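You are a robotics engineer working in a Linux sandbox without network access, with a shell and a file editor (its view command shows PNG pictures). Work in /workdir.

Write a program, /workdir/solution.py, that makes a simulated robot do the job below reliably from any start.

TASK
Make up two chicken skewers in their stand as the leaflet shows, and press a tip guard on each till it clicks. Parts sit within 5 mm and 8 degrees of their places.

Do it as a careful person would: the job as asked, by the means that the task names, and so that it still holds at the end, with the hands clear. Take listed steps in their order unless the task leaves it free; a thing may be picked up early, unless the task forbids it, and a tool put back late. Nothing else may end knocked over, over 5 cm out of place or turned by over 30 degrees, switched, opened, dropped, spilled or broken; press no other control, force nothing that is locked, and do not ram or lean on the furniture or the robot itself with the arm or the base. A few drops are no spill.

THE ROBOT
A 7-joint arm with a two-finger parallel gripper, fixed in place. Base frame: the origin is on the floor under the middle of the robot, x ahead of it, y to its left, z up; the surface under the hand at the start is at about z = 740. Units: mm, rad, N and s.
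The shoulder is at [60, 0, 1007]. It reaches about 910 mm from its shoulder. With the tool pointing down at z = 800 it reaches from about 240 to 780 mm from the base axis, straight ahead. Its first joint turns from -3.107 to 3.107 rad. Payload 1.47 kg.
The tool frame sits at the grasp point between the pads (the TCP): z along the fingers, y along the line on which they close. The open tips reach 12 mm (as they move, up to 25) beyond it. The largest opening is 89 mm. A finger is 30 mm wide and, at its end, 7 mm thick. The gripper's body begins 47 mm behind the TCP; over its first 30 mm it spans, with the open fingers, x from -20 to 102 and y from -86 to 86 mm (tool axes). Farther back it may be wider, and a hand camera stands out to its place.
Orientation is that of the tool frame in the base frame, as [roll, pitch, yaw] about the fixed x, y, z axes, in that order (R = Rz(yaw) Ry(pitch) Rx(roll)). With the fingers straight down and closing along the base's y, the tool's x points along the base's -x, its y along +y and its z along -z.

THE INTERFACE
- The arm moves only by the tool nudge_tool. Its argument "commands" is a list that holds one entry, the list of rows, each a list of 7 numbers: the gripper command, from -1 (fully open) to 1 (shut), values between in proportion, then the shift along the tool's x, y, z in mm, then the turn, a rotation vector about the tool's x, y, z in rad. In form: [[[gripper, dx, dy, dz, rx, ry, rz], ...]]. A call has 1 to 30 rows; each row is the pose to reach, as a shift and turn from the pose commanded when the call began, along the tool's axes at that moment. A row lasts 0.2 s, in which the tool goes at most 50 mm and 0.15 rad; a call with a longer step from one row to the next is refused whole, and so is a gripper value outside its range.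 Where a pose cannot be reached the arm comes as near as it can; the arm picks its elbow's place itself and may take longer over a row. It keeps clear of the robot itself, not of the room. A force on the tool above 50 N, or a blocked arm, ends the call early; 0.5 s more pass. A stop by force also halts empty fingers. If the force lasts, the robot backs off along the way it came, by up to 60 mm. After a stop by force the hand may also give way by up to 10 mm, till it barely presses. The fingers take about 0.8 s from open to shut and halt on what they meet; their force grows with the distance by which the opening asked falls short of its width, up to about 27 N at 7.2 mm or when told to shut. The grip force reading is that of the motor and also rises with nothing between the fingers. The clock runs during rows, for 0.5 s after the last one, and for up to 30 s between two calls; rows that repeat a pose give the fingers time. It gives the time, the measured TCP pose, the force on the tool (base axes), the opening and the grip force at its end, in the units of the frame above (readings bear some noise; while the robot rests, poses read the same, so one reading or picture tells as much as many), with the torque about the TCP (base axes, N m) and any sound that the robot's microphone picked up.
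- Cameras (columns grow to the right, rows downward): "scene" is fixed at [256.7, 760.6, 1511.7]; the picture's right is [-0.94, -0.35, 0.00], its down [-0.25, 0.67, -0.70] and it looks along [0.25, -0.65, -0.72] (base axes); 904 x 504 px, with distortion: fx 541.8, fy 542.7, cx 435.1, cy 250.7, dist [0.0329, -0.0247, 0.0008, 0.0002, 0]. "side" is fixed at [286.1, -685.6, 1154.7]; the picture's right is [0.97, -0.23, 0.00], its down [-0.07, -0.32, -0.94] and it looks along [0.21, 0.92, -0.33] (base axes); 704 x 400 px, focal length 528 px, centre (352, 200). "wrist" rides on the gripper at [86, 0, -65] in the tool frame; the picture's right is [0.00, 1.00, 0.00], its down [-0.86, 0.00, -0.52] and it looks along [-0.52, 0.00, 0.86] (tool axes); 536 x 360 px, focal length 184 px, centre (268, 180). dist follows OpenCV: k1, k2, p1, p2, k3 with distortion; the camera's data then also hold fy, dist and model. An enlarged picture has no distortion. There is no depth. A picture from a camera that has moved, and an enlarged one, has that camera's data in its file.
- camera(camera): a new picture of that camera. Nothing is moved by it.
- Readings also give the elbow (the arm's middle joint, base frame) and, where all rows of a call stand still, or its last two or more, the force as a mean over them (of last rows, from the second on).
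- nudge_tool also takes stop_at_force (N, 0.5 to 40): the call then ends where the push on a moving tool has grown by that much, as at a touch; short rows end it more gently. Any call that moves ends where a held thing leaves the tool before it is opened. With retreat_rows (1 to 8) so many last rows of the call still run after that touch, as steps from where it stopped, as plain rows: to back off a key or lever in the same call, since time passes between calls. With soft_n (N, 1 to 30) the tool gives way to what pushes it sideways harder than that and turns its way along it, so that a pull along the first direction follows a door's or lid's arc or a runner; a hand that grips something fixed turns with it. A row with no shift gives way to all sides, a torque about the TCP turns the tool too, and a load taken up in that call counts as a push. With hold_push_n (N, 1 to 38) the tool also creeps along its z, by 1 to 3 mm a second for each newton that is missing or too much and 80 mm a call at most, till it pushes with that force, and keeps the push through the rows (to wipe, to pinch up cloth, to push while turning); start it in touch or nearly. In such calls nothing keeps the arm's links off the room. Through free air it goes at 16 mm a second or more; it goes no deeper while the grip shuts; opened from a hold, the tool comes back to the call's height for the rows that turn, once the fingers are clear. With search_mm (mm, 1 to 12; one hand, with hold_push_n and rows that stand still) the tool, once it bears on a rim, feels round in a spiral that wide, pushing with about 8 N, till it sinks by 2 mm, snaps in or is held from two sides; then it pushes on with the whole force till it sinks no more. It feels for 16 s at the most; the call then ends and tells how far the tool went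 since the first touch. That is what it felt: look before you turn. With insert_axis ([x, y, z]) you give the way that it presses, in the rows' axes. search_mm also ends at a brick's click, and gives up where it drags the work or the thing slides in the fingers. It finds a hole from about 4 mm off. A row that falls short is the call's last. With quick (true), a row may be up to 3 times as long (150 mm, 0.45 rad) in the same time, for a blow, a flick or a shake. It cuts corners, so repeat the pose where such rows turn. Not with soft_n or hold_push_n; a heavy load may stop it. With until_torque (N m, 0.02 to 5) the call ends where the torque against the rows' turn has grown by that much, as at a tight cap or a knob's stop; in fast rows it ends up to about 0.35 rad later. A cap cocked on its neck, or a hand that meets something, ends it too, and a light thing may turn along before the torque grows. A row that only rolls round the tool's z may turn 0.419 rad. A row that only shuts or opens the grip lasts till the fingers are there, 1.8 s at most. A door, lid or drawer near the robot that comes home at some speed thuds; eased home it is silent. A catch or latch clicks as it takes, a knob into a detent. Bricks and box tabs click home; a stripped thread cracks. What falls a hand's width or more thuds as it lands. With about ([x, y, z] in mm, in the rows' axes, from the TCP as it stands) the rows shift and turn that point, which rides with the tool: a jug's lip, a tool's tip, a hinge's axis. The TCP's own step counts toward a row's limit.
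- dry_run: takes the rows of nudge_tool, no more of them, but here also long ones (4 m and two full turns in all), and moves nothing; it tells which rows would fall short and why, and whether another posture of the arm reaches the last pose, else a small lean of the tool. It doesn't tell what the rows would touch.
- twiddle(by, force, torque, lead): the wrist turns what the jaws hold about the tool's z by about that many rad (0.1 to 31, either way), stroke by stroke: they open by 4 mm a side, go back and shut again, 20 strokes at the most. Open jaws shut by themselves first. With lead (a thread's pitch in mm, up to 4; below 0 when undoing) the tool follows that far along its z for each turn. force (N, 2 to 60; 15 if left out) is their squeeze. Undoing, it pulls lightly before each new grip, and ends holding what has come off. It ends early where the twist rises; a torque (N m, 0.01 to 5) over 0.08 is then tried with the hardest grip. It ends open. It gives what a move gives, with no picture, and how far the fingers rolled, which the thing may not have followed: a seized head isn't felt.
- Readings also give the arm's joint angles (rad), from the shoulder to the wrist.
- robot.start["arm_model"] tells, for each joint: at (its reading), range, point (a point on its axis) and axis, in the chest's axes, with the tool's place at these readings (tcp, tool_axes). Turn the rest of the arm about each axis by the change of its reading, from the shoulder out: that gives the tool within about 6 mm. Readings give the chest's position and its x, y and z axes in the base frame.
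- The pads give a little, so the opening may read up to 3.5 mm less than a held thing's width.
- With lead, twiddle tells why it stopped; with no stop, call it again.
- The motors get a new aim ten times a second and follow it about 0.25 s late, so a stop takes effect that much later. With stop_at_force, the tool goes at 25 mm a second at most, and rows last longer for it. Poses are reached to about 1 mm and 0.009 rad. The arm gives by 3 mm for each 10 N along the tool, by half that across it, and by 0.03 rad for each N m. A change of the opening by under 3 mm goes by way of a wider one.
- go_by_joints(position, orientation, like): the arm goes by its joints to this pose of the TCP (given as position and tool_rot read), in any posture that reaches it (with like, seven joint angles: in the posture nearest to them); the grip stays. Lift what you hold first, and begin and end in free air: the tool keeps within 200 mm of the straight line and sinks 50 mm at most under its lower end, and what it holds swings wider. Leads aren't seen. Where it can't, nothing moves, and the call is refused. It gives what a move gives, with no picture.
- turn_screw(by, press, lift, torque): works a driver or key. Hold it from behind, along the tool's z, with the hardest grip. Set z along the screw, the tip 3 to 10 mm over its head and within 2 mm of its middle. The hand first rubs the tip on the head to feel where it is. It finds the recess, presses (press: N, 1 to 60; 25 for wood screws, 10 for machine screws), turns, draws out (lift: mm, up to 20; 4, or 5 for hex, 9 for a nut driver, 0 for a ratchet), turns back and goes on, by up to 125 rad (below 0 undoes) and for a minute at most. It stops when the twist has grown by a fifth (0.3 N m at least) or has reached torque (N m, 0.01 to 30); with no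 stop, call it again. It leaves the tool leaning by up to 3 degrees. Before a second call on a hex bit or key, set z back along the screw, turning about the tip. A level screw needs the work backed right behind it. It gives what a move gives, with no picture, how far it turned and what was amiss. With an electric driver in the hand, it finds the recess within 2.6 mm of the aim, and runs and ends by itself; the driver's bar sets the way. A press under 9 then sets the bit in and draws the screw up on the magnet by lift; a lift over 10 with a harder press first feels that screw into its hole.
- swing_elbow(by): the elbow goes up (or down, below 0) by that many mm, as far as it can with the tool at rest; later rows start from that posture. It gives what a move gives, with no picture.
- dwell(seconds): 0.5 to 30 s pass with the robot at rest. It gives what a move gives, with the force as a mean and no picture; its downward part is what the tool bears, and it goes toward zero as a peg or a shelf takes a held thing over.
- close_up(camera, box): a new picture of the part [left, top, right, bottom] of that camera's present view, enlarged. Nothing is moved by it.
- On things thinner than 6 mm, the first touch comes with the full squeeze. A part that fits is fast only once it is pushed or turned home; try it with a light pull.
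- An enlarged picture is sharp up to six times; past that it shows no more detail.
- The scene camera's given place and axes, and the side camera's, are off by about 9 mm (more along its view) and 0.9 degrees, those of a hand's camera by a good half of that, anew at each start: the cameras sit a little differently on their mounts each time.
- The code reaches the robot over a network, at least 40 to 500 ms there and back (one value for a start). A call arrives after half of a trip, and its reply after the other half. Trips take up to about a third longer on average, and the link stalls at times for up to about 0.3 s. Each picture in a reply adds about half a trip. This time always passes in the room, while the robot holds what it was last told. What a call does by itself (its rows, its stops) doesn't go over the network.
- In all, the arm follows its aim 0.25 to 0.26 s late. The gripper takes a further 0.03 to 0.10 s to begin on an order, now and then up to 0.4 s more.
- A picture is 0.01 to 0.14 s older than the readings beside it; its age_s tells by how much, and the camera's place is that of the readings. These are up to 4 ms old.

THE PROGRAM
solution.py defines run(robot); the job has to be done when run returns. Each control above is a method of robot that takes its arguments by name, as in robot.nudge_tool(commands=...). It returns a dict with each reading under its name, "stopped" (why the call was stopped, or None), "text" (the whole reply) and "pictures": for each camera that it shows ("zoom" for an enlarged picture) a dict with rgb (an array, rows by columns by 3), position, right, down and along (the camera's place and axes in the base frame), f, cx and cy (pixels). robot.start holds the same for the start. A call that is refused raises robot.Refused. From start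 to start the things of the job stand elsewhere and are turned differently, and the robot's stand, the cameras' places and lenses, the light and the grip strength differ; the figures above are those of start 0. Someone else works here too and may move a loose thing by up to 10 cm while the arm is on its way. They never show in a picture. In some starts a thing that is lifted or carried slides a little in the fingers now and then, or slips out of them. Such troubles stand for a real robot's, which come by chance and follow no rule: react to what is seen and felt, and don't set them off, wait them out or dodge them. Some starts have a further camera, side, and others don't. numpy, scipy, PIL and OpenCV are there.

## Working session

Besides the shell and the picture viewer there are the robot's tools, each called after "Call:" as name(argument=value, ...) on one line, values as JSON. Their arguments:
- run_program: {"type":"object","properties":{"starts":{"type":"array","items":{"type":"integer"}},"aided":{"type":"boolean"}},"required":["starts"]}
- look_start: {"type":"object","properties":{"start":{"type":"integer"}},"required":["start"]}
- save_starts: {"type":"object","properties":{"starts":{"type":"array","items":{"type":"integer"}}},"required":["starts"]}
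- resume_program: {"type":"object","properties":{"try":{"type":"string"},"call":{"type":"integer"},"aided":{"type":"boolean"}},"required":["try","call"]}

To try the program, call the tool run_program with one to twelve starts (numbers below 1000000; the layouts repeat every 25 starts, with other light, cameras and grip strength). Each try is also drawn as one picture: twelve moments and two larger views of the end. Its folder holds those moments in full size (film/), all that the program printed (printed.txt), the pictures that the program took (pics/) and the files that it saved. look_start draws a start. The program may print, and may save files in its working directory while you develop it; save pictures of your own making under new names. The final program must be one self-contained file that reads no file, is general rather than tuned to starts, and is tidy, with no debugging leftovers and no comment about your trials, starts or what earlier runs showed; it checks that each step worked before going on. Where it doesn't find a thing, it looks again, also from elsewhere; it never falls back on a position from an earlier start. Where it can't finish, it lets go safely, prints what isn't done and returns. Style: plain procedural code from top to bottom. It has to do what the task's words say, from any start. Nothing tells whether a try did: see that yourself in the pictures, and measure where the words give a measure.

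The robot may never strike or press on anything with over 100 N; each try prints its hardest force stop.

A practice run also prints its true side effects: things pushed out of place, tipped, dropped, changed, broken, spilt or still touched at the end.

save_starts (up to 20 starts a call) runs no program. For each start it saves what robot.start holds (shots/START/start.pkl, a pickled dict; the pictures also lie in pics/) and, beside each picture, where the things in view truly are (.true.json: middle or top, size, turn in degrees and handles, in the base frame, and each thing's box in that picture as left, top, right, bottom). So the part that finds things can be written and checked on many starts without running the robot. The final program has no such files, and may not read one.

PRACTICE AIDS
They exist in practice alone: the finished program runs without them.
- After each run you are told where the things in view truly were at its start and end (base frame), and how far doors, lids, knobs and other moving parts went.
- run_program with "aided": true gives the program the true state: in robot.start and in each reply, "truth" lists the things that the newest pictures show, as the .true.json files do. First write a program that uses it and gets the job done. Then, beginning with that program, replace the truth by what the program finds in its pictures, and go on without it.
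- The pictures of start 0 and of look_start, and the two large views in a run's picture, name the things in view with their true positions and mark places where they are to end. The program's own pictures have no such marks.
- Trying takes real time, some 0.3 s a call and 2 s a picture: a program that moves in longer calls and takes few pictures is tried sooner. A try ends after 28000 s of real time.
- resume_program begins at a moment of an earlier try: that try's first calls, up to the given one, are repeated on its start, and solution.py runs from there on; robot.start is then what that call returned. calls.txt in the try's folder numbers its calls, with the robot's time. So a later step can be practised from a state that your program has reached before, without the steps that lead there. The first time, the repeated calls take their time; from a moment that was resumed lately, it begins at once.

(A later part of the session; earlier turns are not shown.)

```bash
cd /workdir && cat src/10_fit.py src/20_arm.py src/30_look.py
```

```text
def turn(vector):
    return Rotation.from_rotvec(vector).as_matrix()


def turn_between(a, b):
    """Rotation vector, in base axes, that takes orientation a to b."""
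    return Rotation.from_matrix(b @ a.T).as_rotvec()


def unit(v):
    return v / max(np.linalg.norm(v), 1e-9)


def distance(a, b):
    """Distance as seen from above."""
    return np.linalg.norm((a - b)[..., :2], axis=-1)


def heading(v):
    return np.arctan2(v[1], v[0])


def wrap(angle, period=2 * np.pi):
    return (angle + period / 2) % period - period / 2


def camera_pose(view):
    """Place and axes of the camera, corrected by what is known of its mount."""
    shift, twist = view["mount"]
    return view["eye"] + view["axes"] @ shift, view["axes"] @ twist


def project(view, points):
    eye, axes = camera_pose(view)
    local = (points - eye) @ axes
    return local[..., :2] / np.maximum(local[..., 2:], 1.0) * view["f"] + view["centre"]


def sample(image, pixels, outside=cv2.BORDER_REPLICATE):
    return cv2.remap(image, pixels.astype(np.float32), None, cv2.INTER_LINEAR, borderMode=outside)


def outline(view, shape, place, axes):
    """Points along the edges that a shape shows in a view: in space, in pixels, and their normals."""
    eye = camera_pose(view)[0]
    loops = []
    for points, facing, count in shape:
        points = place + points @ axes.T
        if facing and facing * axes[:, 2] @ unit(eye - points[0]) < 0.2:
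            continue
        pixels = project(view, points)
        order = cv2.convexHull(pixels.astype(np.float32), returnPoints=False)[:, 0]
        order = np.append(order, order[0])
        sides = np.diff(pixels[order], axis=0)
        lengths = np.hypot(*sides.T) + 1e-9
        normals = sides[:, ::-1] * [1, -1] / lengths[:, None]
        ends = np.cumsum(lengths)
        at = (np.arange(count) + 0.5) * ends[-1] / count
        side = np.searchsorted(ends, at)
        back = ((ends[side] - at) / lengths[side])[:, None]
        spots = back * points[order[side]] + (1 - back) * points[order[side + 1]]
        loops.append((spots, normals[side], facing, normals, np.sum(normals * pixels[order[1:]], 1)))
    spots, normals = (np.concatenate([loop[i] for loop in loops]) for i in (0, 1))
    owner = np.concatenate([np.full(len(loop[0]), -1 if loop[2] else i) for i, loop in enumerate(loops)])
    pixels = project(view, spots)
    seen = np.all((pixels > 2) & (pixels < np.array(view["tone"].shape[1::-1]) - 3), 1)
    for i, (_, _, facing, walls, offsets) in enumerate(loops):
        if not facing:
            seen &= (owner == i) | (owner < 0) | ((pixels @ walls.T - offsets).max(1) > 1)
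    return spots[seen], pixels[seen], normals[seen]


def edge_offsets(view, pixels, normals, reach):
    """Distance along each normal to the likeliest edge within reach (px), and how clear it is."""
    steps = np.arange(-np.ceil(reach) - 2, np.ceil(reach) + 3)
    strips = sample(view["tone"], pixels[:, None] + steps[:, None] * normals[:, None])
    change = np.abs(strips[:, 2:] - strips[:, :-2])
    change[..., 0] = 4 * np.log1p(change[..., 0] / 2)  # glints count less than colour
    slope = np.linalg.norm(change, axis=2)
    before, middle, after = slope[:, :-2], slope[:, 1:-1], slope[:, 2:]
    merit = np.sqrt(middle) * (middle >= before) * (middle >= after) / (1 + (steps[2:-2] / reach) ** 2)
    best = np.arange(len(pixels)), merit.argmax(1)
    bend = np.maximum(2 * middle[best] - before[best] - after[best], 1e-6)
    fraction = np.clip((after[best] - before[best]) / (2 * bend), -0.5, 0.5)
    return steps[2:-2][best[1]] + fraction, middle[best] ** 2 / (middle[best] ** 2 + CLEAR_EDGE ** 2)


def fit(views, shape, place, axes, reaches, free=np.eye(6), mount=None):
    """Move a shape until its edges meet those in the views.

    reaches are the search distances (mm) of the rounds. The rows of free are the motions allowed
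    (shift, turn), each as large as it is likely to be. A mount, if given, is corrected as well.
    Gives the pose and its quality: about 1 if all of the outline lies on clear edges, 0 for a chance match.
    """
    free = np.asarray(free) * [10, 10, 10, 0.5, 0.5, 0.5]
    if mount is not None:
        free = block_diag(free, 5 * np.eye(3), 0.01 * np.eye(3))
    total = np.zeros(len(free))
    for reach in reaches:
        found = []
        for view in views:
            spots, pixels, normals = outline(view, shape, place, axes)
            if len(spots) < 8:
                continue
            eye, frame = camera_pose(view)
            scale = view["f"] / ((spots - eye) @ frame[:, 2])
            offsets, clear = edge_offsets(view, pixels, normals, max(reach * np.median(scale), 1.5))
            lean = np.sum(normals * (pixels - view["centre"]), 1) / view["f"]
            across = np.column_stack([normals, -lean]) @ frame.T
            effect = [across, np.cross(spots - place, across)]
            if mount is not None:
                effect += [-across @ frame, -np.cross(spots - eye, across) @ frame]
            found.append((np.hstack(effect) @ free.T, offsets / scale, clear))
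        if not found:
            return place, axes, 0.0
        effect, gaps, clear = (np.concatenate(column) for column in zip(*found))
        step = np.zeros(len(free))
        for width in (1.0, 0.5, 0.3, 0.2):
            weighted = effect.T * clear / (1 + ((gaps - effect @ step) / (width * reach)) ** 2) ** 2
            step = np.linalg.solve(weighted @ effect + reach ** 2 * np.eye(len(free)),
                                   weighted @ gaps - reach ** 2 * total)
        total += step
        change = step @ free
        place, axes = place + change[:3], turn(change[3:6]) @ axes
        if mount is not None:
            mount[:] = mount[0] + mount[1] @ change[6:9], mount[1] @ turn(change[9:])
    hits = clear * np.exp(-((gaps - effect @ step) / 0.6) ** 2)
    return place, axes, np.sum(hits - 0.2) / len(views) / sum(count for _, facing, count in shape if facing >= 0) / 0.8
def hand_axes(azimuth, tilt):
    """Fingers down, the camera side towards azimuth and lowered by tilt."""
    return turn(azimuth * UP) @ turn([0, tilt, 0]) * [1, -1, -1]


def arm_pose(job, joints):
    """Tool place and axes, and each joint's point and axis, at these joint angles."""
    arm, axes, shift = job.arm, np.eye(3), job.chest
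    points, directions = [], []
    for point, axis, spin in zip(arm["point"], arm["axis"], turn(arm["axis"] * (joints - arm["at"])[:, None])):
        points.append(shift + axes @ point)
        directions.append(axes @ axis)
        axes = axes @ spin
        shift = points[-1] - axes @ point
    return shift + axes @ arm["tcp"], axes @ arm["tool_axes"].T, np.array(points), np.array(directions)


def solve_joints(job, place, axes, near):
    """Joint angles near the given ones that reach a pose well inside their ranges, or None."""
    low, high = job.arm["range"].T + [[0.15], [-0.15]]
    low[3] = BENT_ELBOW
    joints = np.clip(near, low, high)
    for round_ in range(50):
        at, facing, points, directions = arm_pose(job, joints)
        error = np.concatenate([(place - at) / 300, turn_between(facing, axes)])
        if round_ > 15 and np.linalg.norm(error) < 1e-3:
            return joints
        effect = np.vstack([np.cross(directions, at - points).T / 300, directions.T])
        free = np.ones(7, bool)
        for _ in range(2):
            usable, step = effect * free, (near - joints) * free * (0.2 if round_ < 15 else 0)
            step += usable.T @ np.linalg.solve(usable @ usable.T + 2e-3 * np.eye(6), error - usable @ step)
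            free &= ~((joints <= low) & (step < 0) | (joints >= high) & (step > 0))
        joints = np.clip(joints + step * min(1, 0.5 / max(np.abs(step).max(), 1e-9)), low, high)
    return None


def postures(job, place, axes):
    """Elbow-up postures that reach a pose, the least twisted first."""
    seeds = [np.array([heading(place - job.shoulder), 0, 0, 1.6, 0, 1.0, roll]) for roll in (-2.5, 0, 2.5)]
    found = [joints for joints in (solve_joints(job, place, axes, seed) for seed in seeds) if joints is not None]
    return sorted(found, key=lambda joints: np.abs(joints) @ [0, 0, 1, 0, 0.3, 0, 0.05])


def note(job, reply, aim=None):
    """Keep a reply's readings and the pose that is now commanded. Tells whether the move ran through."""
    job.reading = reply
    job.place = np.array(reply["position"], float)
    job.axes = Rotation.from_euler("xyz", reply["tool_rot"]).as_matrix()
    arrived = (aim is not None and not reply["stopped"] and np.linalg.norm(aim[0] - job.place) < 4
               and np.linalg.norm(turn_between(aim[1], job.axes)) < 0.04)
    job.aim = aim if arrived else (job.place, job.axes)
    return arrived


def glide(job, place, step=35, **options):
    """Move the tool in a straight line, step mm a row."""
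    start, axes = job.aim
    shift = (place - start) @ axes
    count = int(np.clip(np.ceil(np.linalg.norm(shift) / step), 2, 30))
    grip = 1 - 2 * job.opening / FULL_OPENING
    rows = [[float(grip), *(shift * (row + 1) / count).tolist(), 0, 0, 0] for row in range(count)]
    return note(job, job.robot.nudge_tool(commands=[rows], **options), (place, axes))


def set_fingers(job, opening):
    job.opening = opening
    glide(job, job.aim[0])


def swing(job, place, axes, joints):
    try:
        reply = job.robot.go_by_joints(position=place.tolist(), like=joints.tolist(),
                                       orientation=Rotation.from_matrix(axes).as_euler("xyz").tolist())
    except job.robot.Refused:
        return False
    return note(job, reply, (place, axes))


def travel(job, place, axes, joints):
    """Go by the joints from one high pose to another, if need be by way of a halfway pose."""
    if swing(job, place, axes, joints):
        return True
    halfway = (joints + job.reading["joint angles"]) / 2
    halfway[1:6] = -0.3, 0, 1.7, 0, 1.75
    swing(job, *arm_pose(job, halfway)[:2], halfway)
    return swing(job, place, axes, joints)
def make_view(picture, mount):
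    rgb = picture["rgb"].astype(np.float32) / 255
    axes = np.column_stack([picture["right"], picture["down"], picture["along"]])
    tone = cv2.cvtColor(rgb, cv2.COLOR_RGB2Lab) * np.float32([1, 2, 2])
    return dict(rgb=rgb, tone=cv2.GaussianBlur(tone, (0, 0), 0.8), eye=np.array(picture["position"], float),
                axes=Rotation.from_matrix(axes).as_matrix(), mount=mount, f=picture["f"],
                centre=np.array([picture["cx"], picture["cy"]]) - 0.5)


def snap(job, target, span, share=1.0):
    """Enlarged wrist picture that shows about span mm around the target, from the upper share of the view."""
    lens = dict(job.lens, eye=job.place + job.axes @ job.lens["eye"], axes=job.axes @ job.lens["axes"])
    size = np.array(lens["rgb"].shape[1::-1])
    depth = (target - lens["eye"]) @ lens["axes"][:, 2]
    half = size / 2 * np.clip(span * lens["f"] / depth / size[1], 1 / 6, 0.98)
    middle = np.maximum(np.minimum(project(lens, target), size * [1, share] - half), half)
    box = np.concatenate([middle - half, middle + half]).tolist()
    return make_view(job.robot.close_up(camera="wrist", box=box)["pictures"]["zoom"], lens["mount"])


def eye_place(job, over, nearest=380, farthest=730):
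    """The place for the wrist camera, at travel height and within reach, that is nearest over a point."""
    radius = np.clip(distance(over, job.shoulder), nearest, farthest)
    return np.append(job.shoulder[:2] + radius * unit((over - job.shoulder)[:2]), TRAVEL_HEIGHT + 110)


def look(job, target, offset, span):
    """Picture of the target from above, the camera standing off by about offset; None if out of reach."""
    outward = (target + offset - job.shoulder) * [1, 1, 0]
    for limits in ((), (430, 660), (480, 590)):
        eye = eye_place(job, target + offset, *limits)
        tilt = np.arctan2((eye - target) @ unit(outward), eye[2] - target[2]) - 15 * DEGREE
        axes = hand_axes(heading(outward), np.clip(tilt, -45 * DEGREE, 10 * DEGREE))
        place = eye - axes @ job.lens["eye"]
        place[2] = TRAVEL_HEIGHT + 29
        joints = postures(job, place, axes)
        if joints and travel(job, place, axes, joints[0]):
            return snap(job, target, span, 0.555)
    return None


def ground_grid(place, axes, size, pitch):
    """Points of a level grid round a place; rows run along the axes' y."""
    x, y = np.meshgrid(*[np.arange(-side / 2, side / 2 + pitch / 2, pitch) for side in size])
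    return place + x[..., None] * axes[:, 0] + y[..., None] * axes[:, 1]


def in_picture(view, points):
    pixels = project(view, points)
    return np.all((pixels > 1) & (pixels < np.array(view["rgb"].shape[1::-1]) - 2), -1)


def greenness(views, grid):
    """For each grid point: 1 where the views show the board's green, -1 where not, 0 if unseen."""
    votes, counts = np.zeros((2, *grid.shape[:2]), np.float32)
    for view in views:
        hue, saturation, _ = cv2.split(cv2.cvtColor(cv2.GaussianBlur(view["rgb"], (0, 0), 1), cv2.COLOR_RGB2HSV))
        green = np.float32((hue > 105) & (hue < 175) & (saturation > 0.2))
        seen = in_picture(view, grid)
        votes += seen * (2 * sample(green, project(view, grid)) - 1)
        counts += seen
    return votes / np.maximum(counts, 1)


def colour_gains(views, grid):
    """Factors that undo the camera's colour cast and brightness, judged by the board."""
    colours = [sample(view["rgb"], project(view, grid))[greenness([view], grid) > 0.9] for view in views]
    return BOARD_COLOUR / np.median(np.concatenate(colours), 0)


def find_rectangle(views, sign, size, place, headings, area, pitch):
    """Pose of the best green (sign 1) or green-rimmed (-1) rectangle of a size."""
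    inner = np.array(size[::-1]) // (2 * pitch) * 2 + 1
    inside = np.pad(np.ones(inner, np.float32), 3)
    band = inside - np.pad(np.ones(inner - 6, np.float32), 6)
    pattern = (inside / inside.sum() + band / band.sum()) / 4 - (1 - inside) / (1 - inside).sum() / 2
    found = []
    for angle in headings:
        grid = ground_grid(place, turn(angle * UP), area, pitch)
        scores = sign * cv2.filter2D(greenness(views, grid), -1, pattern, borderType=cv2.BORDER_CONSTANT)
        found.append((grid.reshape(-1, 3)[scores.argmax()], turn(angle * UP), scores.max()))
    return max(found, key=lambda entry: entry[2])[:2]


def find_board(job, pictures):
    """Locate the green board roughly in the pictures, then in wrist views that cover it. Gives those views."""
    centre = job.shoulder * [1, 1, 0] + (TABLE_TOP + BOARD_SIZE[2]) * UP
    views = [make_view(picture, [np.zeros(3), np.eye(3)]) for picture in pictures]
    place, axes = find_rectangle(views, 1, BOARD_SIZE[:2], centre, np.arange(0, np.pi, 0.06), (2200, 2200), 10)
    angles = heading(axes[:, 0] * np.sign(axes[:, 0] @ (place - centre))) + np.linspace(-0.1, 0.1, 11)
    views = [view for view in (look(job, place + y * axes[:, 1], 0, 380) for y in (-300, 0, 300)) if view]
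    job.board = find_rectangle(views, 1, BOARD_SIZE[:2], place, angles, (600, 1300), 6)
    return views


def measure_stand(job, views):
    """Find the stand, and with close views from all round it also how the wrist camera sits."""
    angles = heading(job.board[1][:, 0]) + np.linspace(-0.3, 0.3, 21)
    place, axes = find_rectangle(views, -1, (70, 180), job.board[0], angles, BOARD_SIZE[:2], 3)
    top, close = place + 34 * UP, []
    for bearing, tilt, height, aside in ((0, -25, 240, 0), (60, 0, 220, 0), (130, 20, 190, 30), (130, -10, 280, -50),
                                         (-60, -25, 280, 60), (-130, 20, 190, -30), (-130, -5, 230, 40)):
        azimuth = heading(top - job.shoulder) + bearing * DEGREE
        hand = hand_axes(azimuth, tilt * DEGREE)
        eye = top + turn(azimuth * UP) @ [height * np.tan((tilt + 22) * DEGREE), -aside, height]
        joints = postures(job, eye - hand @ job.lens["eye"], hand)
        if joints and travel(job, eye - hand @ job.lens["eye"], hand, joints[0]):
            close.append(snap(job, top, 175))
    fits = []
    for reaches in ([14, 12, 10], [24, 20, 16, 12, 10], [10, 10, 10]):
        job.lens["mount"][:] = np.zeros(3), np.eye(3)
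        fits.append((*fit(close, STAND, place, axes, reaches + [8, 6, 4, 3, 2, 1.5, 1, 1, 1],
                          np.eye(6)[[0, 1, 2, 5]], job.lens["mount"]), list(job.lens["mount"])))
    *job.stand, quality, job.lens["mount"][:] = max(fits, key=lambda entry: entry[2])
    return len(close) >= 5 and quality > 0.35


def find_fixtures(job):
    """Measure the board, the stand and the trays."""
    pictures = list(job.robot.start["pictures"].values())
    for bearing in (0, 0.8, -0.8, 0):
        views = find_board(job, pictures)
        if measure_stand(job, views):
            break
        look(job, turn(bearing * UP) @ [550, 0, TABLE_TOP], 0, 380)
        pictures += [job.robot.camera(camera=name)["pictures"][name] for name in ("scene", "wrist")]
    else:
        raise RuntimeError("the stand was not found")
    level = np.append(job.board[0][:2], job.stand[0][2])
    job.board = fit(views, [(slab(*BOARD_SIZE[:2], [0], 1), 0, 400)], level, job.board[1],
                    [16, 12, 8, 5, 3, 2], ON_TABLE)[:2]
    job.gains = colour_gains(views, ground_grid(*job.board, BOARD_SIZE[:2], 10))
    angles = heading(job.board[1][:, 0]) + np.linspace(-0.3, 0.3, 21)
    job.trays = []
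    for size in TRAY_SIZES:
        place, axes = find_rectangle(views, -1, size, job.board[0], angles, BOARD_SIZE[:2], 3)
        job.trays.append(fit(views, [(slab(*size, [1, 12], 14), 0, 120)], place, axes, [6, 4, 3, 2], ON_TABLE)[:2])
    job.ground = fixed_relief(job)
```

```bash
cd /workdir && cat src/35_relief.py src/40_spot.py src/45_pose.py src/50_find.py
```

```text
def relief_cells(job, points):
    """Column and row of points in the height map, a 1 mm grid in the board's axes."""
    cells = (points[..., :2] - job.board[0][:2]) @ job.board[1][:2, :2] + np.array(RELIEF_SIZE) / 2 + 0.5
    return np.clip(cells.astype(np.int32), 0, np.int32(RELIEF_SIZE) - 1)


def height_above(job, relief, points):
    cells = relief_cells(job, points)
    return points[..., 2] - relief[cells[..., 1], cells[..., 0]]


def raise_relief(job, relief, points):
    """Add a convex body to the height map."""
    layer = cv2.fillConvexPoly(np.zeros_like(relief), cv2.convexHull(relief_cells(job, points)), points[:, 2].max())
    np.maximum(relief, layer, out=relief)


def fixed_relief(job):
    """Height map of the table, the leaflet, the board with its rests, the stand, the trays and the arm's foot."""
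    place, axes = job.board
    x, y = np.meshgrid(*[np.arange(side) - side / 2 for side in RELIEF_SIZE])
    relief = np.float32(place[2] - BOARD_SIZE[2] + np.clip((x - 180) * 1.4, 0, 275) * (np.abs(y) < 260) + 900 * (x > 400))
    bodies = [(job.board, slab(*BOARD_SIZE[:2], [0], 1))] + [(job.stand, part[0]) for part in STAND[:2]]
    bodies += [(job.board, slab(12, 28, [19], 1) + [*rest, 0]) for rest in BOARD_RESTS]
    bodies += [((job.shoulder, np.eye(3)), lathe([(90, 0)]))]
    for (place, axes), points in bodies:
        raise_relief(job, relief, place + points @ axes.T)
    for (place, axes), size in zip(job.trays, TRAY_SIZES):
        for inset, height in ((0, 12), (14, 4)):
            rim = place + slab(*np.subtract(size, inset), [0], 12) @ axes.T
            cv2.fillConvexPoly(relief, cv2.convexHull(relief_cells(job, rim)), place[2] + height)
    return relief


def present_relief(job, without=None):
    """The height map with the standing skewers and the loose parts, save one."""
    relief = job.ground.copy()
    for skewer in job.skewers:
        raise_relief(job, relief, skewer.hole + lathe([(4, TIP_HEIGHT)]))
        raise_relief(job, relief, skewer.hole + lathe([(19 if skewer.parts else 13, skewer.filled)]))
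    for thing in job.things:
        if thing is without or thing.score < SURE_SCORE:
            continue
        if thing.pose:
            for points, _, _ in SHAPES[thing.kind]:
                raise_relief(job, relief, thing.pose[0] + points @ thing.pose[1].T)
        else:
            foot = thing.place - height_above(job, job.ground, thing.place) * UP
            raise_relief(job, relief, foot + lathe([BULK[thing.kind]]))
    return relief
def roundness(grey):
    """How much of a ring of a guard's size shows round each pixel of a 1 mm grid."""
    down, right = np.gradient(cv2.GaussianBlur(np.log(grey + 0.05), (0, 0), 0.8))
    strength = np.hypot(down, right) + 1e-6
    clear = strength ** 2 / (strength ** 2 + 0.006 ** 2) * (strength / cv2.dilate(strength, np.ones((3, 3))))
    total = 0
    for angle in np.arange(24) * np.pi / 12:
        along = np.float32([np.cos(angle), np.sin(angle)])
        match = clear * ((right * along[0] + down * along[1]) / strength) ** 12
        total += np.max([cv2.warpAffine(match, np.column_stack([np.eye(2), -radius * along]), grey.shape[::-1])
                         for radius in (7, 8, 9)], 0)
    return total / 24


def hidden(job, eye, points):
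    """Whether the stand or a skewer on it lies between the eye and the points."""
    local = (points - job.stand[0]) @ job.stand[1]
    rays = (eye - points) @ job.stand[1]
    rays /= rays[..., 2:]
    covered = np.all(np.abs(local + rays * (34 - local[..., 2:]))[..., :2] < [20, 70], -1) & (local[..., 2] < 34)
    for skewer, height in product(job.skewers, range(40, 220, 15)):
        hole = (skewer.hole - job.stand[0]) @ job.stand[1]
        covered |= ((distance(local + rays * (height - local[..., 2:]), hole) < 26)
                    & (height > local[..., 2]) & (distance(local, hole) > 10))
    return covered


def likeness(job, view, grid):
    """For each kind of part, how much each point of a 1 mm grid looks like its middle (1: typical)."""
    rgb = sample(view["rgb"], project(view, grid))
    red, green, blue = cv2.split(np.log(cv2.GaussianBlur(rgb, (0, 0), 1) * job.gains + 0.005))
    red, blue = red - green, blue - green
    warm = (red > 0.15) & (red < 0.7)
    colours = dict(tomato=(red >= 0.7, 0.7), chicken=(warm & (red + blue > -0.02), 0.85),
                   skewer=(warm & (red + blue < 0.01), 0.6),
                   pepper=((red < 0.03) & (blue < -0.2) & (blue < red - 0.08), 0.75))
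    scores = {kind: cv2.GaussianBlur(np.float32(mask), (0, 0), 8) / usual for kind, (mask, usual) in colours.items()}
    pale = np.float32((np.abs(red) < 0.15) & (np.abs(blue) < 0.19) & (green > -1.8))
    return dict(scores, guard=roundness(rgb.mean(2)) * (cv2.GaussianBlur(pale, (0, 0), 2.5) > 0.7) / 0.88)


def well_seen(job, view, target, places):
    """Whether places lie near a view's target, well inside the picture, steeply under it and in the open."""
    rays = view["eye"] - places
    inside = np.all([in_picture(view, places + [x, y, 0]) for x in (-12, 12) for y in (-12, 12)], 0)
    return (inside & (distance(places, target) < 170)
            & (np.linalg.norm(rays[..., :2], axis=-1) < 0.8 * rays[..., 2]) & ~hidden(job, view["eye"], places))


def spot(job, view, target):
    """Kind, rough place and score of all that looks like a loose part round the target."""
    grid = ground_grid(np.append(target[:2], job.board[0][2] + 8), job.board[1], (380, 380), 1)
    found, kept = [], []
    for kind, scores in likeness(job, view, grid).items():
        peaks = (scores > 0.5) & (scores == cv2.dilate(scores, np.ones((19, 19))))
        found += [SimpleNamespace(kind=kind, place=place, score=score, pose=None)
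                  for place, score in zip(grid[peaks], scores[peaks])]
    for thing in sorted(found, key=lambda thing: 0.5 * (thing.kind == "guard") - thing.score):
        if all(np.linalg.norm(thing.place - other.place) > (42 if thing.kind == other.kind == "skewer" else 19)
               for other in kept):
            kept.append(thing)
    return [thing for thing in kept if on_worktop(job, thing.place) and well_seen(job, view, target, thing.place)]


def on_worktop(job, place):
    """Whether a place lies on or close by the board, and not on the leaflet behind it."""
    x, y, _ = (place - job.board[0]) @ job.board[1]
    return -200 < x < (190 if abs(y) < 290 else 280) and abs(y) < 520

def vote_middles(job, views, kind, near):
    """The points round near that look most like such a part's middle in all views: upright at rest, and at all."""
    grid = ground_grid(near, np.eye(3), (100, 100), 1)
    points = np.concatenate([ground_grid(near + z * UP, np.eye(3), (36, 36), 1) for z in range(-16, 30, 2)])
    votes = 0
    for view in views:
        rays = camera_pose(view)[0] - points
        level = points + rays * (near[2] - points[..., 2:]) / rays[..., 2:]
        votes += sample(likeness(job, view, grid)[kind], (level - grid[0, 0])[..., :2])
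    resting = np.abs(height_above(job, job.ground, points) - min(HEIGHT[kind] / 2, 17)) <= 1
    return points.reshape(-1, 3)[[(votes + 9 * resting).argmax(), votes.argmax()]]


def trial_axes(kind, lean):
    """Orientations from which to start fitting a part that leans by so many degrees."""
    count = max(1, round(np.sin(lean * DEGREE) * dict(skewer=60, tomato=16).get(kind, 10)))
    spins = range(0, 360 if count == 1 else 90, 22) if kind == "chicken" else (0,)
    return [Rotation.from_euler("ZYZ", [360 * step / count, lean, spin], degrees=True).as_matrix()
            for step in range(count) for spin in spins]


def best_fits(views, kind, starts, reaches, count=1, free=np.eye(6)):
    fits = [fit(views, SHAPES[kind], place, axes, reaches, free) for place, axes, *_ in starts]
    return sorted(fits, key=lambda entry: -entry[2])[:count]


def find_pose(job, views, kind, near):
    """Place, axes and quality of the best fit of a part that lies about at near."""
    resting, anywhere = vote_middles(job, views, kind, near)
    found = []
    for lean in LEANS[kind]:
        if kind == "skewer":
            starts = [(anywhere + 68 * axes[:, 2], axes) for axes in trial_axes(kind, lean)]
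            starts = [(place + slide * axes[:, 2], axes) for place, axes, _ in best_fits(views, kind, starts, [6, 4, 2], 3)
                      for slide in range(-16, 17, 4)]
        else:
            starts = [(anywhere if lean % 180 else resting, axes) for axes in trial_axes(kind, lean)]
            starts = best_fits(views, kind, starts, [3, 3, 2], 2, np.eye(6) if lean % 180 else ON_TABLE)
        if kind == "chicken":
            starts = [(place, axes @ turn([flip, 0, 0]) @ turn(quarter * np.pi / 2 * UP))
                      for place, axes, _ in starts for flip in (0, np.pi) for quarter in range(4)]
        place, axes, quality = best_fits(views, kind, starts, [3, 2, 1.5, 1, 1])[0]
        body = np.concatenate([points for points, _, _ in SHAPES[kind]])
        gap = height_above(job, job.ground, place + body @ axes.T).min()
        found.append((place, axes, quality - 0.04 * max(gap - (6 if kind == "skewer" else 2.5), 0)))
    place, axes, quality = max(found, key=lambda entry: entry[2] + 0.05 * entry[1][2, 2] ** 2)
    gap = height_above(job, job.ground, place) - HEIGHT[kind] / 2
    if abs(axes[2, 2]) > np.cos((12 if kind == "guard" else 5) * DEGREE) and abs(gap) < 3:
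        level = turn(np.cross(axes[:, 2], UP) * np.sign(axes[2, 2])) @ axes
        place, axes, _ = fit(views, SHAPES[kind], place - gap * UP, level, [1.5, 1], ON_TABLE)
    return place, axes, quality


def scan(job, target, offset=0):
    """Look down at a place and bring the list of loose parts there up to date."""
    view = look(job, target, offset, 260)
    if view is None:
        return
    unseen = [thing for thing in job.things if not well_seen(job, view, target, thing.place)]
    for new in spot(job, view, target):
        old = min((thing for thing in job.things if thing.kind == new.kind), default=None,
                  key=lambda thing: distance(thing.place, new.place))
        apart = distance(old.place, new.place) / (2 if new.kind == "skewer" else 1) if old else np.inf
        if apart < 19:
            unseen = [thing for thing in unseen if thing is not old]
        unseen.append(old if apart < 9 and old.pose else new)
    job.things = unseen


def survey(job, round_=0):
    """Look over the whole board and its margins; later rounds look from other places."""
    place, axes = job.board
    offset = turn(2.4 * round_ * UP) @ [90, 0, 0] * (round_ > 0)
    for row, y in enumerate(np.linspace(-430, 430, 6)):
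        for x in (-110, 80)[::(-1) ** row]:
            scan(job, place + axes @ [x, y, 8], offset)


def eye_ring(job, target, radii, phase=0.0):
    return [eye_place(job, target + turn((step + phase) * np.pi / 6 * UP) @ [radius, 0, 0])
            for radius in radii for step in range(12)]


def look_round(job, target, span, count=3, phase=0.0, watch=()):
    """Views of a target from well spread places that have the watched points in clear sight."""
    eyes = eye_ring(job, target, (170, 90), phase)
    eyes = [eye for eye in eyes if not any(hidden(job, eye, point) for point in watch)] or eyes
    chosen = [min(eyes[:len(eyes) // 2 + 1], key=lambda eye: distance(eye, job.place))]
    while len(chosen) < count:
        chosen.append(max(eyes, key=lambda eye: min(min(distance(eye, other) for other in chosen), 290)))
    return [view for view in (look(job, target, eye - target, span) for eye in chosen) if view]


def examine(job, kind, near):
    """Look again for a part listed near a place and measure its pose. Gives the part, or None."""
    eyes = [eye for eye in eye_ring(job, near, (0, 90, 170)) if not hidden(job, eye, near)]
    scan(job, near, eyes[0] - near if eyes else 0)
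    thing = min((thing for thing in job.things if thing.kind == kind and distance(thing.place, near) < 30),
                key=lambda thing: distance(thing.place, near), default=None)
    if thing is None:
        return None
    for phase in (0, 0.5)[:1 + (thing.score >= SURE_SCORE)]:
        views = look_round(job, thing.place, 340 if kind == "skewer" else 100, 3, phase, [thing.place])
        if kind == "skewer" and len(views) > 1:
            middle = find_pose(job, views, kind, thing.place)[0]
            views = look_round(job, middle, 200, 3, phase, [thing.place, middle])
        if len(views) > 1:
            place, axes, quality = find_pose(job, views, kind, thing.place)
            if quality > GOOD_FIT:
                thing.pose, thing.views, thing.score = (place, axes), views, 1.0
                thing.place = place - (68 * axes[:, 2] if kind == "skewer" else 0)
                return thing
    thing.score, thing.pose = min(thing.score, SURE_SCORE), None
    return None
```

```bash
cd /workdir && cat src/60_plan.py src/70_act.py src/90_run.py dev/trace.py dev/full.py off.py ed.py
```

```text
def hand_points(width, opening):
    """Points on the hand, and on the room that its fingers sweep between two openings."""
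    inner, outer = width / 2, opening / 2
    boxes = [((-15, 15), (inner, outer + 7), (-20, 25.2), 3), ((-11, 11), (outer + 7, outer + 14), (-20, 16), 4),
             ((-21, 21), (outer, outer + 26), (-48, -13), 6), ((-20, 20), (outer + 26, outer + 54), (-80, -33), 7),
             ((-23, 23), (0, 56), (-75, -45), 7), ((-40, 40), (0, 56), (-160, -75), 8),
             ((-60, -40), (0, 21), (-133, -75), 7), ((40, 70), (0, 12), (-140, -82), 8),
             ((70, 120), (0, 22), (-106, -54), 7)]
    points = []
    for *sides, pitch in boxes:
        block = np.stack(np.meshgrid(*[np.linspace(*side, int(np.ptp(side) / pitch) + 2) for side in sides]), -1)
        surface = np.ones(block.shape[:3], bool)
        surface[1:-1, 1:-1, 1:-1] = False
        points += [block[surface], block[surface] * [1, -1, 1]]
    return np.concatenate(points)


def room_below(job, relief, points, places, axes):
    """How far the hand could still sink from each of the places."""
    return height_above(job, relief, np.asarray(places)[:, None] + points @ axes.T).min(1)


def arm_middles(job, joints):
    """Centres of balls that cover the wrist and the part of the forearm that is clear of the arm's foot."""
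    _, axes, points, directions = arm_pose(job, joints)
    forearm = [middle + side * directions[5] for middle in np.linspace(points[3], points[5], 8) for side in (-60, 0, 60)]
    return ([middle for middle in forearm if distance(middle, job.shoulder) > 160]
            + [points[6] - back * axes[:, 2] for back in (30, 65, 100)])


def way_down(job, relief, points, place, axes, lift, hang=0):
    """A posture high up from which the arm gets to a pose, the last lift mm straight down; or None."""
    above = place + lift * UP
    top = max(TRAVEL_HEIGHT + max(hang, -(points @ axes[2]).min()), above[2])
    belly = lathe([(r, -np.sqrt(52 ** 2 - r ** 2)) for r in range(2, 52, 7)])
    for inward in (0, 70, -70, 140):
        high = np.append(place[:2], top) + inward * unit((job.shoulder - place) * [1, 1, 0])
        if inward and room_below(job, relief, points, np.linspace(above, high, 30), axes).min() < 15:
            continue
        for first in postures(job, high, axes):
            joints = first
            for stop in ((high + above) / 2, place):
                last, joints = joints, solve_joints(job, stop, axes, joints)
                if joints is None or np.abs(joints - last).max() > 0.9:
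                    break
                if room_below(job, relief, belly, arm_middles(job, joints), np.eye(3)).min() < 8:
                    break
            else:
                return SimpleNamespace(high=high, above=above, place=place, axes=axes, joints=first)
    return None


def release_options(job, reliefs, points, kind, goal, tilt, holds):
    """For each hold, the costs and tool poses with which a part held at this tilt is let go at the goal."""
    square = goal.yaw is not None
    options = [[] for _ in holds]
    for azimuth in (goal.yaw + np.arange(4) * np.pi / 2 if square else np.arange(12) * np.pi / 6):
        axes = hand_axes(azimuth, tilt - goal.lean)
        places = goal.place + GRIP_SPOT.get(kind, 0) * UP - holds @ axes.T
        tight, roomy = (np.maximum(1 - room_below(job, relief, points, places, axes), 0) for relief in reliefs)
        awkward = abs(abs(wrap(azimuth - heading(goal.place - job.shoulder))) - 2.0)
        for index in np.flatnonzero(tight <= goal.fall):
            cost = 0.08 * tight[index] + min(0.02 * (roomy - tight)[index], 1.5) + 0.15 * awkward
            options[index].append((cost, places[index] + tight[index] * UP, axes))
    return [sorted(entries, key=lambda entry: entry[0]) for entries in options]


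def grasp_options(job, reliefs, points, thing, goal, any_side):
    """All grasps that leave room for the hand at the part and at the goal, with their costs and releases."""
    kind, (middle, frame) = thing.kind, thing.pose
    holds = np.array([[x, 0, z] for x in (0, 4, -4, 8, -8) for z in HOLD_DEPTHS[kind]], float)
    hold_costs = 0.015 * holds[:, 0] ** 2 + 0.015 * (holds[:, 2] - HOLD_DEPTHS[kind][0]) ** 2
    ends = [frame] if kind in ("skewer", "guard") else [frame, frame * [1, -1, -1]]
    azimuths = np.arange(24) * np.pi / 12 if any_side else np.arange(4) * np.pi / 2
    options = []
    for tilt in (tilt for tilt in TILTS if -1.1 < tilt - goal.lean < 1.6):
        releases = None
        for end, azimuth in product(ends, azimuths):
            axes = end @ hand_axes(azimuth + (kind != "chicken") * heading(end[2]), tilt)
            if axes[2, 2] > -0.52 or abs(axes[2, 1]) > 0.65:
                continue
            releases = releases or release_options(job, reliefs, points[1], kind, goal, tilt, holds)
            usable = np.flatnonzero([len(entries) for entries in releases])
            places = middle + GRIP_SPOT.get(kind, 0) * frame[:, 2] - holds[usable] @ axes.T
            margin = 1.4 if abs(frame[2, 2]) > 0.9999 else 2.5
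            tight, roomy = (room_below(job, *pair, places, axes) > margin for pair in zip(reliefs, points))
            cost = 2 * (1 + axes[2, 2]) + 6 * abs(axes[2, 1]) + 0.2 * (end is not frame)
            cost += 3 * sum(distance(middle, place) < 15 and np.linalg.norm(turn_between(axes, other)) < 0.4
                            for place, other in job.failed)
            for index, place, spacious in zip(usable[tight], places[tight], roomy[tight]):
                for extra, *release in releases[index]:
                    part_x = release[1] @ axes.T @ frame[:, 0]
                    askew = goal.yaw is not None and abs(wrap(heading(part_x) - goal.yaw)) > 0.5
                    options.append((cost + hold_costs[index] + 1.5 * (not spacious) + extra + 0.7 * askew,
                                    (place, axes), release, spacious))
    return sorted(options, key=lambda entry: entry[0])


def plan_move(job, thing, goal, by_corners=False):
    """The best way that the arm can follow to take a part and let it go at the goal, or None."""
    relief = present_relief(job, thing)
    reliefs = [cv2.dilate(relief, cv2.getStructuringElement(cv2.MORPH_ELLIPSE, (size, size))) for size in (5, 11)]
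    any_side = by_corners or thing.kind != "chicken"
    openings = WIDTH[thing.kind] + 8 * by_corners + np.array([8, 22 if thing.kind == "skewer" else 14])
    points = [hand_points(WIDTH[thing.kind], opening) for opening in openings]
    hang = HEIGHT[thing.kind] / 2 + GRIP_SPOT.get(thing.kind, 0) + 20
    hopeless = set()
    for cost, grasp, release, spacious in grasp_options(job, reliefs, points, thing, goal, any_side):
        keys = (0, grasp[1].tobytes()), (1, release[1].tobytes())
        if hopeless.intersection(keys):
            continue
        ways = (way_down(job, reliefs[1], points[1], *grasp, 55),
                way_down(job, reliefs[1], points[1], *release, goal.depth + 25, hang))
        if all(ways):
            return SimpleNamespace(thing=thing, goal=goal, take=ways[0], leave=ways[1], cost=cost,
                                   opening=openings[int(spacious)], release=openings[1])
        hopeless.update(key for key, way in zip(keys, ways) if not way)
    return None


def plan_detour(job, thing):
    """A way to set a part down on a free spot, more upright, from where it can be taken better."""
    relief = present_relief(job, thing)
    grid = ground_grid(*job.board, RELIEF_SIZE, 1)[:-1, :-1]
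    flat = (cv2.morphologyEx(relief, cv2.MORPH_GRADIENT, np.ones((3, 3))) < 1) & (np.abs(relief - grid[..., 2]) < 5)
    merit = np.minimum(cv2.distanceTransform(np.uint8(flat), cv2.DIST_L2, 5), 50 + HEIGHT[thing.kind] / 4)
    merit -= 0.3 * np.maximum(np.abs(distance(grid, job.shoulder) - 480) - 130, 0)
    merit -= 0.3 * np.maximum(200 - distance(grid, job.stand[0]), 0)
    ground = np.append(grid.reshape(-1, 3)[merit.argmax(), :2], relief.flat[merit.argmax()])
    body = np.concatenate([points for points, _, _ in SHAPES[thing.kind]])
    for lean in np.array((90,) if thing.kind == "skewer" else (0, 90, 120)) * DEGREE:
        rise = -(body @ turn([0, lean, 0])[2]).min() - GRIP_SPOT.get(thing.kind, 0)
        goal = SimpleNamespace(place=ground + rise * UP, yaw=None, lean=lean, depth=10, fall=8 if lean else 3)
        plan = plan_move(job, thing, goal) or thing.kind == "chicken" and plan_move(job, thing, goal, True)
        if plan:
            return plan
    return None
def choose_plan(job, kind, goal):
    """Look for parts of a kind, those hemmed in by the stand first, and plan to bring one to the goal."""
    for round_ in range(4):
        if round_:
            survey(job, round_ - 1)
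        plans, measured, checked = [], [], []
        while not any(plan.cost < 3.2 for plan in plans):
            left = [thing for thing in job.things
                    if thing.kind == kind and all(distance(thing.place, place) > 12 for place in checked)]
            if not left:
                break
            near = min(left, key=lambda thing: distance(thing.place, job.stand[0] + 60 * job.stand[1][:, 0])
                       + 1e4 * max(0.75 - thing.score, 0)).place
            checked.append(near)
            thing = examine(job, kind, near)
            if thing:
                checked.append(thing.place)
                measured.append(thing)
                plans += filter(None, [plan_move(job, thing, goal)])
        if plans:
            return min(plans, key=lambda plan: plan.cost)
        for thing in measured:
            plan = plan_detour(job, thing)
            if plan:
                return plan
    raise RuntimeError(f"no {kind} was found that the hand can take")


def come_above(job, way):
    return travel(job, way.high, way.axes, way.joints) and glide(job, way.above)


def withdraw(job, way):
    """Go back up the way that the hand came down."""
    if job.place[2] < way.above[2] - 2:
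        glide(job, np.append(job.aim[0][:2], way.above[2]), 12)
    glide(job, way.high)


def holding(job, kind):
    return WIDTH[kind] * 0.6 < job.reading["finger_gap"] < WIDTH[kind] + 11


def pick_up(job, plan):
    """Take the planned part and lift it. Gives its pose in the tool's frame, or None with the hand empty."""
    thing, way = plan.thing, plan.take
    set_fingers(job, plan.opening)
    held = None
    if come_above(job, way):
        view = snap(job, thing.pose[0], HEIGHT[thing.kind] + 50)
        place, axes, _ = fit(thing.views + [view] * 2, SHAPES[thing.kind], *thing.pose, [2, 1.5, 1],
                             ON_TABLE if abs(thing.pose[1][2, 2]) > 0.9999 else np.eye(6))
        there, _, quality = fit([view], SHAPES[thing.kind], place, axes, [3, 2, 1.5, 1], ON_TABLE)
        log('pregrasp',thing.kind,place-thing.pose[0],there-place,'q%.2f'%quality)
        if quality < 0.15 or distance(there, place) > 2.5:
            thing.pose = None
            withdraw(job, way)
            return None
        grasp = way.place + (place - thing.pose[0]) * [1, 1, 0]
        glide(job, grasp, 5, stop_at_force=4)
        if np.linalg.norm(job.place - grasp) < 3:
            set_fingers(job, 0)
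            if holding(job, thing.kind):
                held = ((place - job.place) @ job.axes * [1, 0, 1], job.axes.T @ axes)
                snap(job, place, HEIGHT[thing.kind] + 50)
            else:
                set_fingers(job, plan.opening)
    if held:
        job.things = [other for other in job.things if distance(other.place, thing.place) > 12]
    else:
        job.failed.append((thing.pose[0], way.axes))
        thing.pose = None
    withdraw(job, way)
    return held


def deliver(job, plan, held):
    """Bring the held part to its goal and let it go there. Tells whether it got there."""
    kind, way, goal = plan.thing.kind, plan.leave, plan.goal
    if not holding(job, kind):
        return False
    come_above(job, way)
    if not holding(job, kind):
        withdraw(job, way)
        return False
    snap(job, job.place + job.axes @ held[0], HEIGHT[kind] + 50)
    end = np.append((goal.place - way.axes @ held[0])[:2], way.place[2])
    glide(job, end + (goal.depth + 6 - (end + way.axes @ held[0] - goal.place)[2]) * UP, 8)
    glide(job, end, 5, stop_at_force=4)
    if kind == "guard":
        glide(job, end - 6 * UP, 1, stop_at_force=12)
    snap(job, job.place + job.axes @ held[0], HEIGHT[kind] + 50)
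    if job.place[2] > end[2] + 20:
        raise RuntimeError("missed")
    set_fingers(job, plan.release)
    withdraw(job, way)
    return True


def mount(job, kind, goal):
    for _ in range(10):
        plan = choose_plan(job, kind, goal)
        held = pick_up(job, plan)
        if held and deliver(job, plan, held) and plan.goal is goal:
            return
    raise RuntimeError(f"the {kind} would not go on")


def make_skewers(job):
    for side in (1, -1):
        hole = job.stand[0] + job.stand[1] @ [0, side * HOLE_OFFSET, 34]
        mount(job, "skewer", SimpleNamespace(place=hole + 69 * UP, yaw=None, lean=0, depth=27, fall=0))
        job.skewers.append(SimpleNamespace(hole=hole, filled=31, parts=[]))
        look_round(job, hole + 90 * UP, 170, 2, watch=[hole + 60 * UP])
    for kind, yaws in RECIPE:
        for skewer, yaw in zip(job.skewers, yaws):
            foot = TIP_HEIGHT - 11 if kind == "guard" else skewer.filled
            mount(job, kind, SimpleNamespace(place=skewer.hole + (foot + HEIGHT[kind] / 2) * UP, lean=0,
                                             yaw=yaw and heading(job.stand[1][:, 0]) + yaw * DEGREE,
                                             depth=TIP_HEIGHT - foot, fall=0 if kind == "guard" else 32))
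            skewer.filled = foot + HEIGHT[kind]
            skewer.parts.append(kind)
            look_round(job, skewer.hole + 90 * UP, 170, 2, watch=[skewer.hole + 60 * UP])
def begin(robot):
    """What is known at the start: the arm, its readings and the wrist camera in the tool's frame."""
    job = SimpleNamespace(robot=robot, opening=FULL_OPENING, things=[], skewers=[], failed=[])
    job.arm = {name: np.array(value, float) for name, value in robot.start["arm_model"].items()}
    job.chest = np.array(robot.start["chest position"], float)
    job.shoulder = job.chest + job.arm["point"][0]
    note(job, robot.start)
    lens = make_view(robot.start["pictures"]["wrist"], [np.zeros(3), np.eye(3)])
    job.lens = dict(lens, eye=(lens["eye"] - job.place) @ job.axes, axes=job.axes.T @ lens["axes"])
    return job


def run(robot):
    job = begin(robot)
    try:
        find_fixtures(job)
        survey(job)
        make_skewers(job)
    except (RuntimeError, robot.Refused) as trouble:
        print("Not finished:", trouble)
import pickle as _pk, sys as _sys, time as _time
np.set_printoptions(precision=2,suppress=True,linewidth=200)
_D=dict(views=[],calls=[],n=0); _LOG=open('trace.txt','w')
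def log(*a): print(*a,file=_LOG,flush=True)
def _stack():
    f=_sys._getframe(2); out=[]
    while f and f.f_code.co_name!='run':
        if not f.f_code.co_name.startswith(('<','_')): out.append(f.f_code.co_name)
        f=f.f_back
    return out
def _dump(job):
    _pk.dump(dict(_D,job={k:v for k,v in vars(job).items() if k in ('arm','chest','shoulder','board','stand','trays','gains','lens')}),open('trace.pkl','wb'))
_snap=snap
def snap(job,target,span,*a):
    v=_snap(job,target,span,*a); v['n']=len(_D['views'])
    _D['views'].append(dict({k:x for k,x in v.items() if k in('eye','axes','f','centre','n')},target=target,span=span,p=job.place,R=job.axes,gap=job.reading['finger_gap'],stack=_stack(),truth=_D.get('truth'),call=_D['n']))
    return v
_SKIP=('stopped','text','clock','position','tool_rot','wrist_force','torque','finger_gap','grasp_force','elbow',"joints allow a turn about the tool's z of",'chest position','chest axes','truth','pictures','arm_model','joint angles')
class _Spy:
    def __init__(s,r): s.r=r; s.start=r.start; s.Refused=r.Refused; _D['truth0']=r.start.get('truth')
    def __getattr__(s,n):
        def _f(**k):
            try: r=getattr(s.r,n)(**k)
            except s.Refused as e:
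                log('   REFUSED',n,'/'.join(_stack()[::-1]),{a:np.round(b,2) for a,b in k.items() if a not in('commands','camera')},str(e)[:150]); raise
            _D['n']+=1
            if r.get('truth') is not None: _D['truth']=r['truth']
            if 'position' in r:
                st=_stack()
                if 'look' not in st or r['stopped']:
                    log('  #%d'%_D['n'],'t%.0f'%r['clock'],'/'.join(st[:3][::-1]),r['position'],'F',r['wrist_force'],'gap',r['finger_gap'],(r['stopped'] or '')[:90],{a:b for a,b in r.items() if a not in _SKIP and not a.startswith('stopped')} or '')
            return r
        return _f
_KIND={'chicken cube':'chicken','green pepper ring':'pepper','cherry tomato':'tomato','tip guard':'guard','steel skewer':'skewer'}
def _near(p,kind=None):
    T=[t for t in _D.get('truth') or [] if _KIND.get(t['name']) and kind in (None,_KIND[t['name']])]
    if not T: return ''
    t=min(T,key=lambda t:np.linalg.norm(np.array(t['centre'])-p)); return 'TRUTH %s d%s yaw%d tilt%d'%(_KIND[t['name']],(np.array(t['centre'])-p).round(1),t['yaw'],t['tilt'])
def _wrap(name,after):
    f=globals()[name]
    def _g(*a,**k):
        r=f(*a,**k); after(r,*a,**k); return r
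    globals()[name]=_g
def _plan(r,job,thing,goal,*a):
    if not r: log('plan NONE',thing.kind,thing.place); return
    log('plan',thing.kind,thing.place,'cost%.1f'%r.cost,'hold',(thing.pose[0]-r.take.place)@r.take.axes,'tilt%.0f'%-np.degrees(np.arctan2(r.leave.axes[2,0],-r.leave.axes[2,2])),'az %.0f->%.0f'%(heading(r.take.axes[:,0])/DEGREE,heading(r.leave.axes[:,0])/DEGREE),'open',r.opening,'goal',goal.place)
def _snapped(r,job,target,*a):
    st=_D['views'][-1]['stack']
    if 'look' not in st and 'measure_stand' not in st: log('   view',r['n'],st[0],_near(target))
    T=[t for t in _D.get('truth') or [] if t['name'] in _KIND]
    for t in T:
        key=(t['name'],*np.round(np.array(t['centre'])/1).tolist())
        seen=_D.setdefault('seen',[(x['name'],*x['centre']) for x in _D['truth0']])
        if np.linalg.norm(np.array(t['centre'])-job.place)>40 and not any(k[0]==key[0] and np.linalg.norm(np.subtract(k[1:],key[1:]))<2.5 for k in seen):
            seen.append(key); log('NEWPLACE',key,t['yaw'],t['tilt'])
_wrap('plan_move',_plan); _wrap('snap',_snapped)
_wrap('find_pose',lambda r,job,views,kind,near: log('pose',kind,[v['n'] for v in views],r[0],'tilt%.0f'%np.degrees(np.arccos(np.clip(r[1][2,2],-1,1))),'q%.2f'%r[2],_near(r[0],kind)))
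_wrap('survey',lambda r,job,*a: log('survey',' '.join('%s%.2f'%(t.kind[:2],t.score) for t in sorted(job.things,key=lambda t:(t.kind,-t.score)))))
_wrap('begin',lambda r,robot: _D.update(job=r))
_run=run
def run(robot):
    t=_time.process_time()
    try: _run(_Spy(robot))
    except Exception:
        import traceback; s=traceback.format_exc(); log(s); print(s[-300:])
    finally: _dump(_D.pop('job')); log('cpu',_time.process_time()-t)
from core import *
import core
from mont import mont,save,lab,truth,board_of
import pickle,glob,os,time,sys
np.set_printoptions(precision=2,suppress=True,linewidth=200)
def load(d,pick=None):
    d=d if os.path.isdir(d) else sorted(glob.glob('runs/*_start'+d))[-1]
    D=pickle.load(open(d+'/trace.pkl','rb')); job=SimpleNamespace(**D['job']); job.things=[]; job.skewers=[]
    fs=sorted(glob.glob(d+'/pics/*_zoom.png'),key=lambda f:int(os.path.basename(f).split('_')[0])); V=[]
    for v,f in zip(D['views'],fs):
        if pick and not pick(v): continue
        a=v['axes']; V.append(dict(v,**make_view(dict(rgb=cv2.imread(f)[...,::-1],right=a[:,0],down=a[:,1],along=a[:,2],position=v['eye'],f=v['f'],cx=v['centre'][0]+.5,cy=v['centre'][1]+.5),job.lens['mount'])))
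    return job,V,D
def u8(v,g=1): return (np.clip(v['rgb'] if isinstance(v,dict) else v,0,1)**g*255).astype(np.uint8)
def draw(v,shape,p,R,k=1,im=None,g=1,col=(255,0,255)):
    im=cv2.resize(u8(v,g),None,fx=k,fy=k,interpolation=cv2.INTER_CUBIC) if im is None else im
    for u in outline(v,shape,p,R)[1]: cv2.circle(im,tuple(int(round(x)) for x in (u+.5)*k-.5),1,col,-1)
    return im
def crop(v,p,im,size):
    k=im.shape[1]/v['rgb'].shape[1]; return cv2.getRectSubPix(im,(size,size),tuple(map(float,np.round(np.clip(project(v,p)*k,0,np.array(im.shape[1::-1])-1)))))
from mont import load_run
KIND={'chicken cube':'chicken','green pepper ring':'pepper','cherry tomato':'tomato','tip guard':'guard','steel skewer':'skewer'}
def load9(s):
    V,T=load_run(f'runs/009_start{s}'); mount=[np.zeros(3),np.eye(3)]
    V=[dict(make_view(v,mount),tag=v['tag']) for v in V]; m,B=board_of(T); C=[v for v in V if v['tag']=='cal']
    p,R,q=fit(C,STAND,m+B@[20,0,754],B,[14,12,10,8,6,4,3,2,1,1,1],np.eye(6)[[0,1,2,5]],mount)
    job=SimpleNamespace(stand=(p,R),board=(p-R@[20,0,0],R),trays=[(p+R@[-20,250,0],R),(p+R@[10,-200,0],R)],things=[],skewers=[],shoulder=np.array([60,0,1007.]))
    job.ground=fixed_relief(job)
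    return job,V,T
import re,glob
def sub(old,new,files='src/*.py'):
    hits=[f for f in glob.glob('/workdir/'+files) if old in open(f).read()]
    assert len(hits)==1 and open(hits[0]).read().count(old)==1,(old,hits)
    s=open(hits[0]).read(); open(hits[0],'w').write(s.replace(old,new))
def fn(name,new,files='src/*.py'):
    for f in glob.glob('/workdir/'+files):
        s=open(f).read(); m=re.search(r'^def %s\(.*?(?=^\S|\Z)'%name,s,re.S|re.M)
        if m: open(f,'w').write(s[:m.start()]+(new.strip('\n')+'\n\n\n' if new.strip() else '')+s[m.end():]); return
    raise KeyError(name)
```

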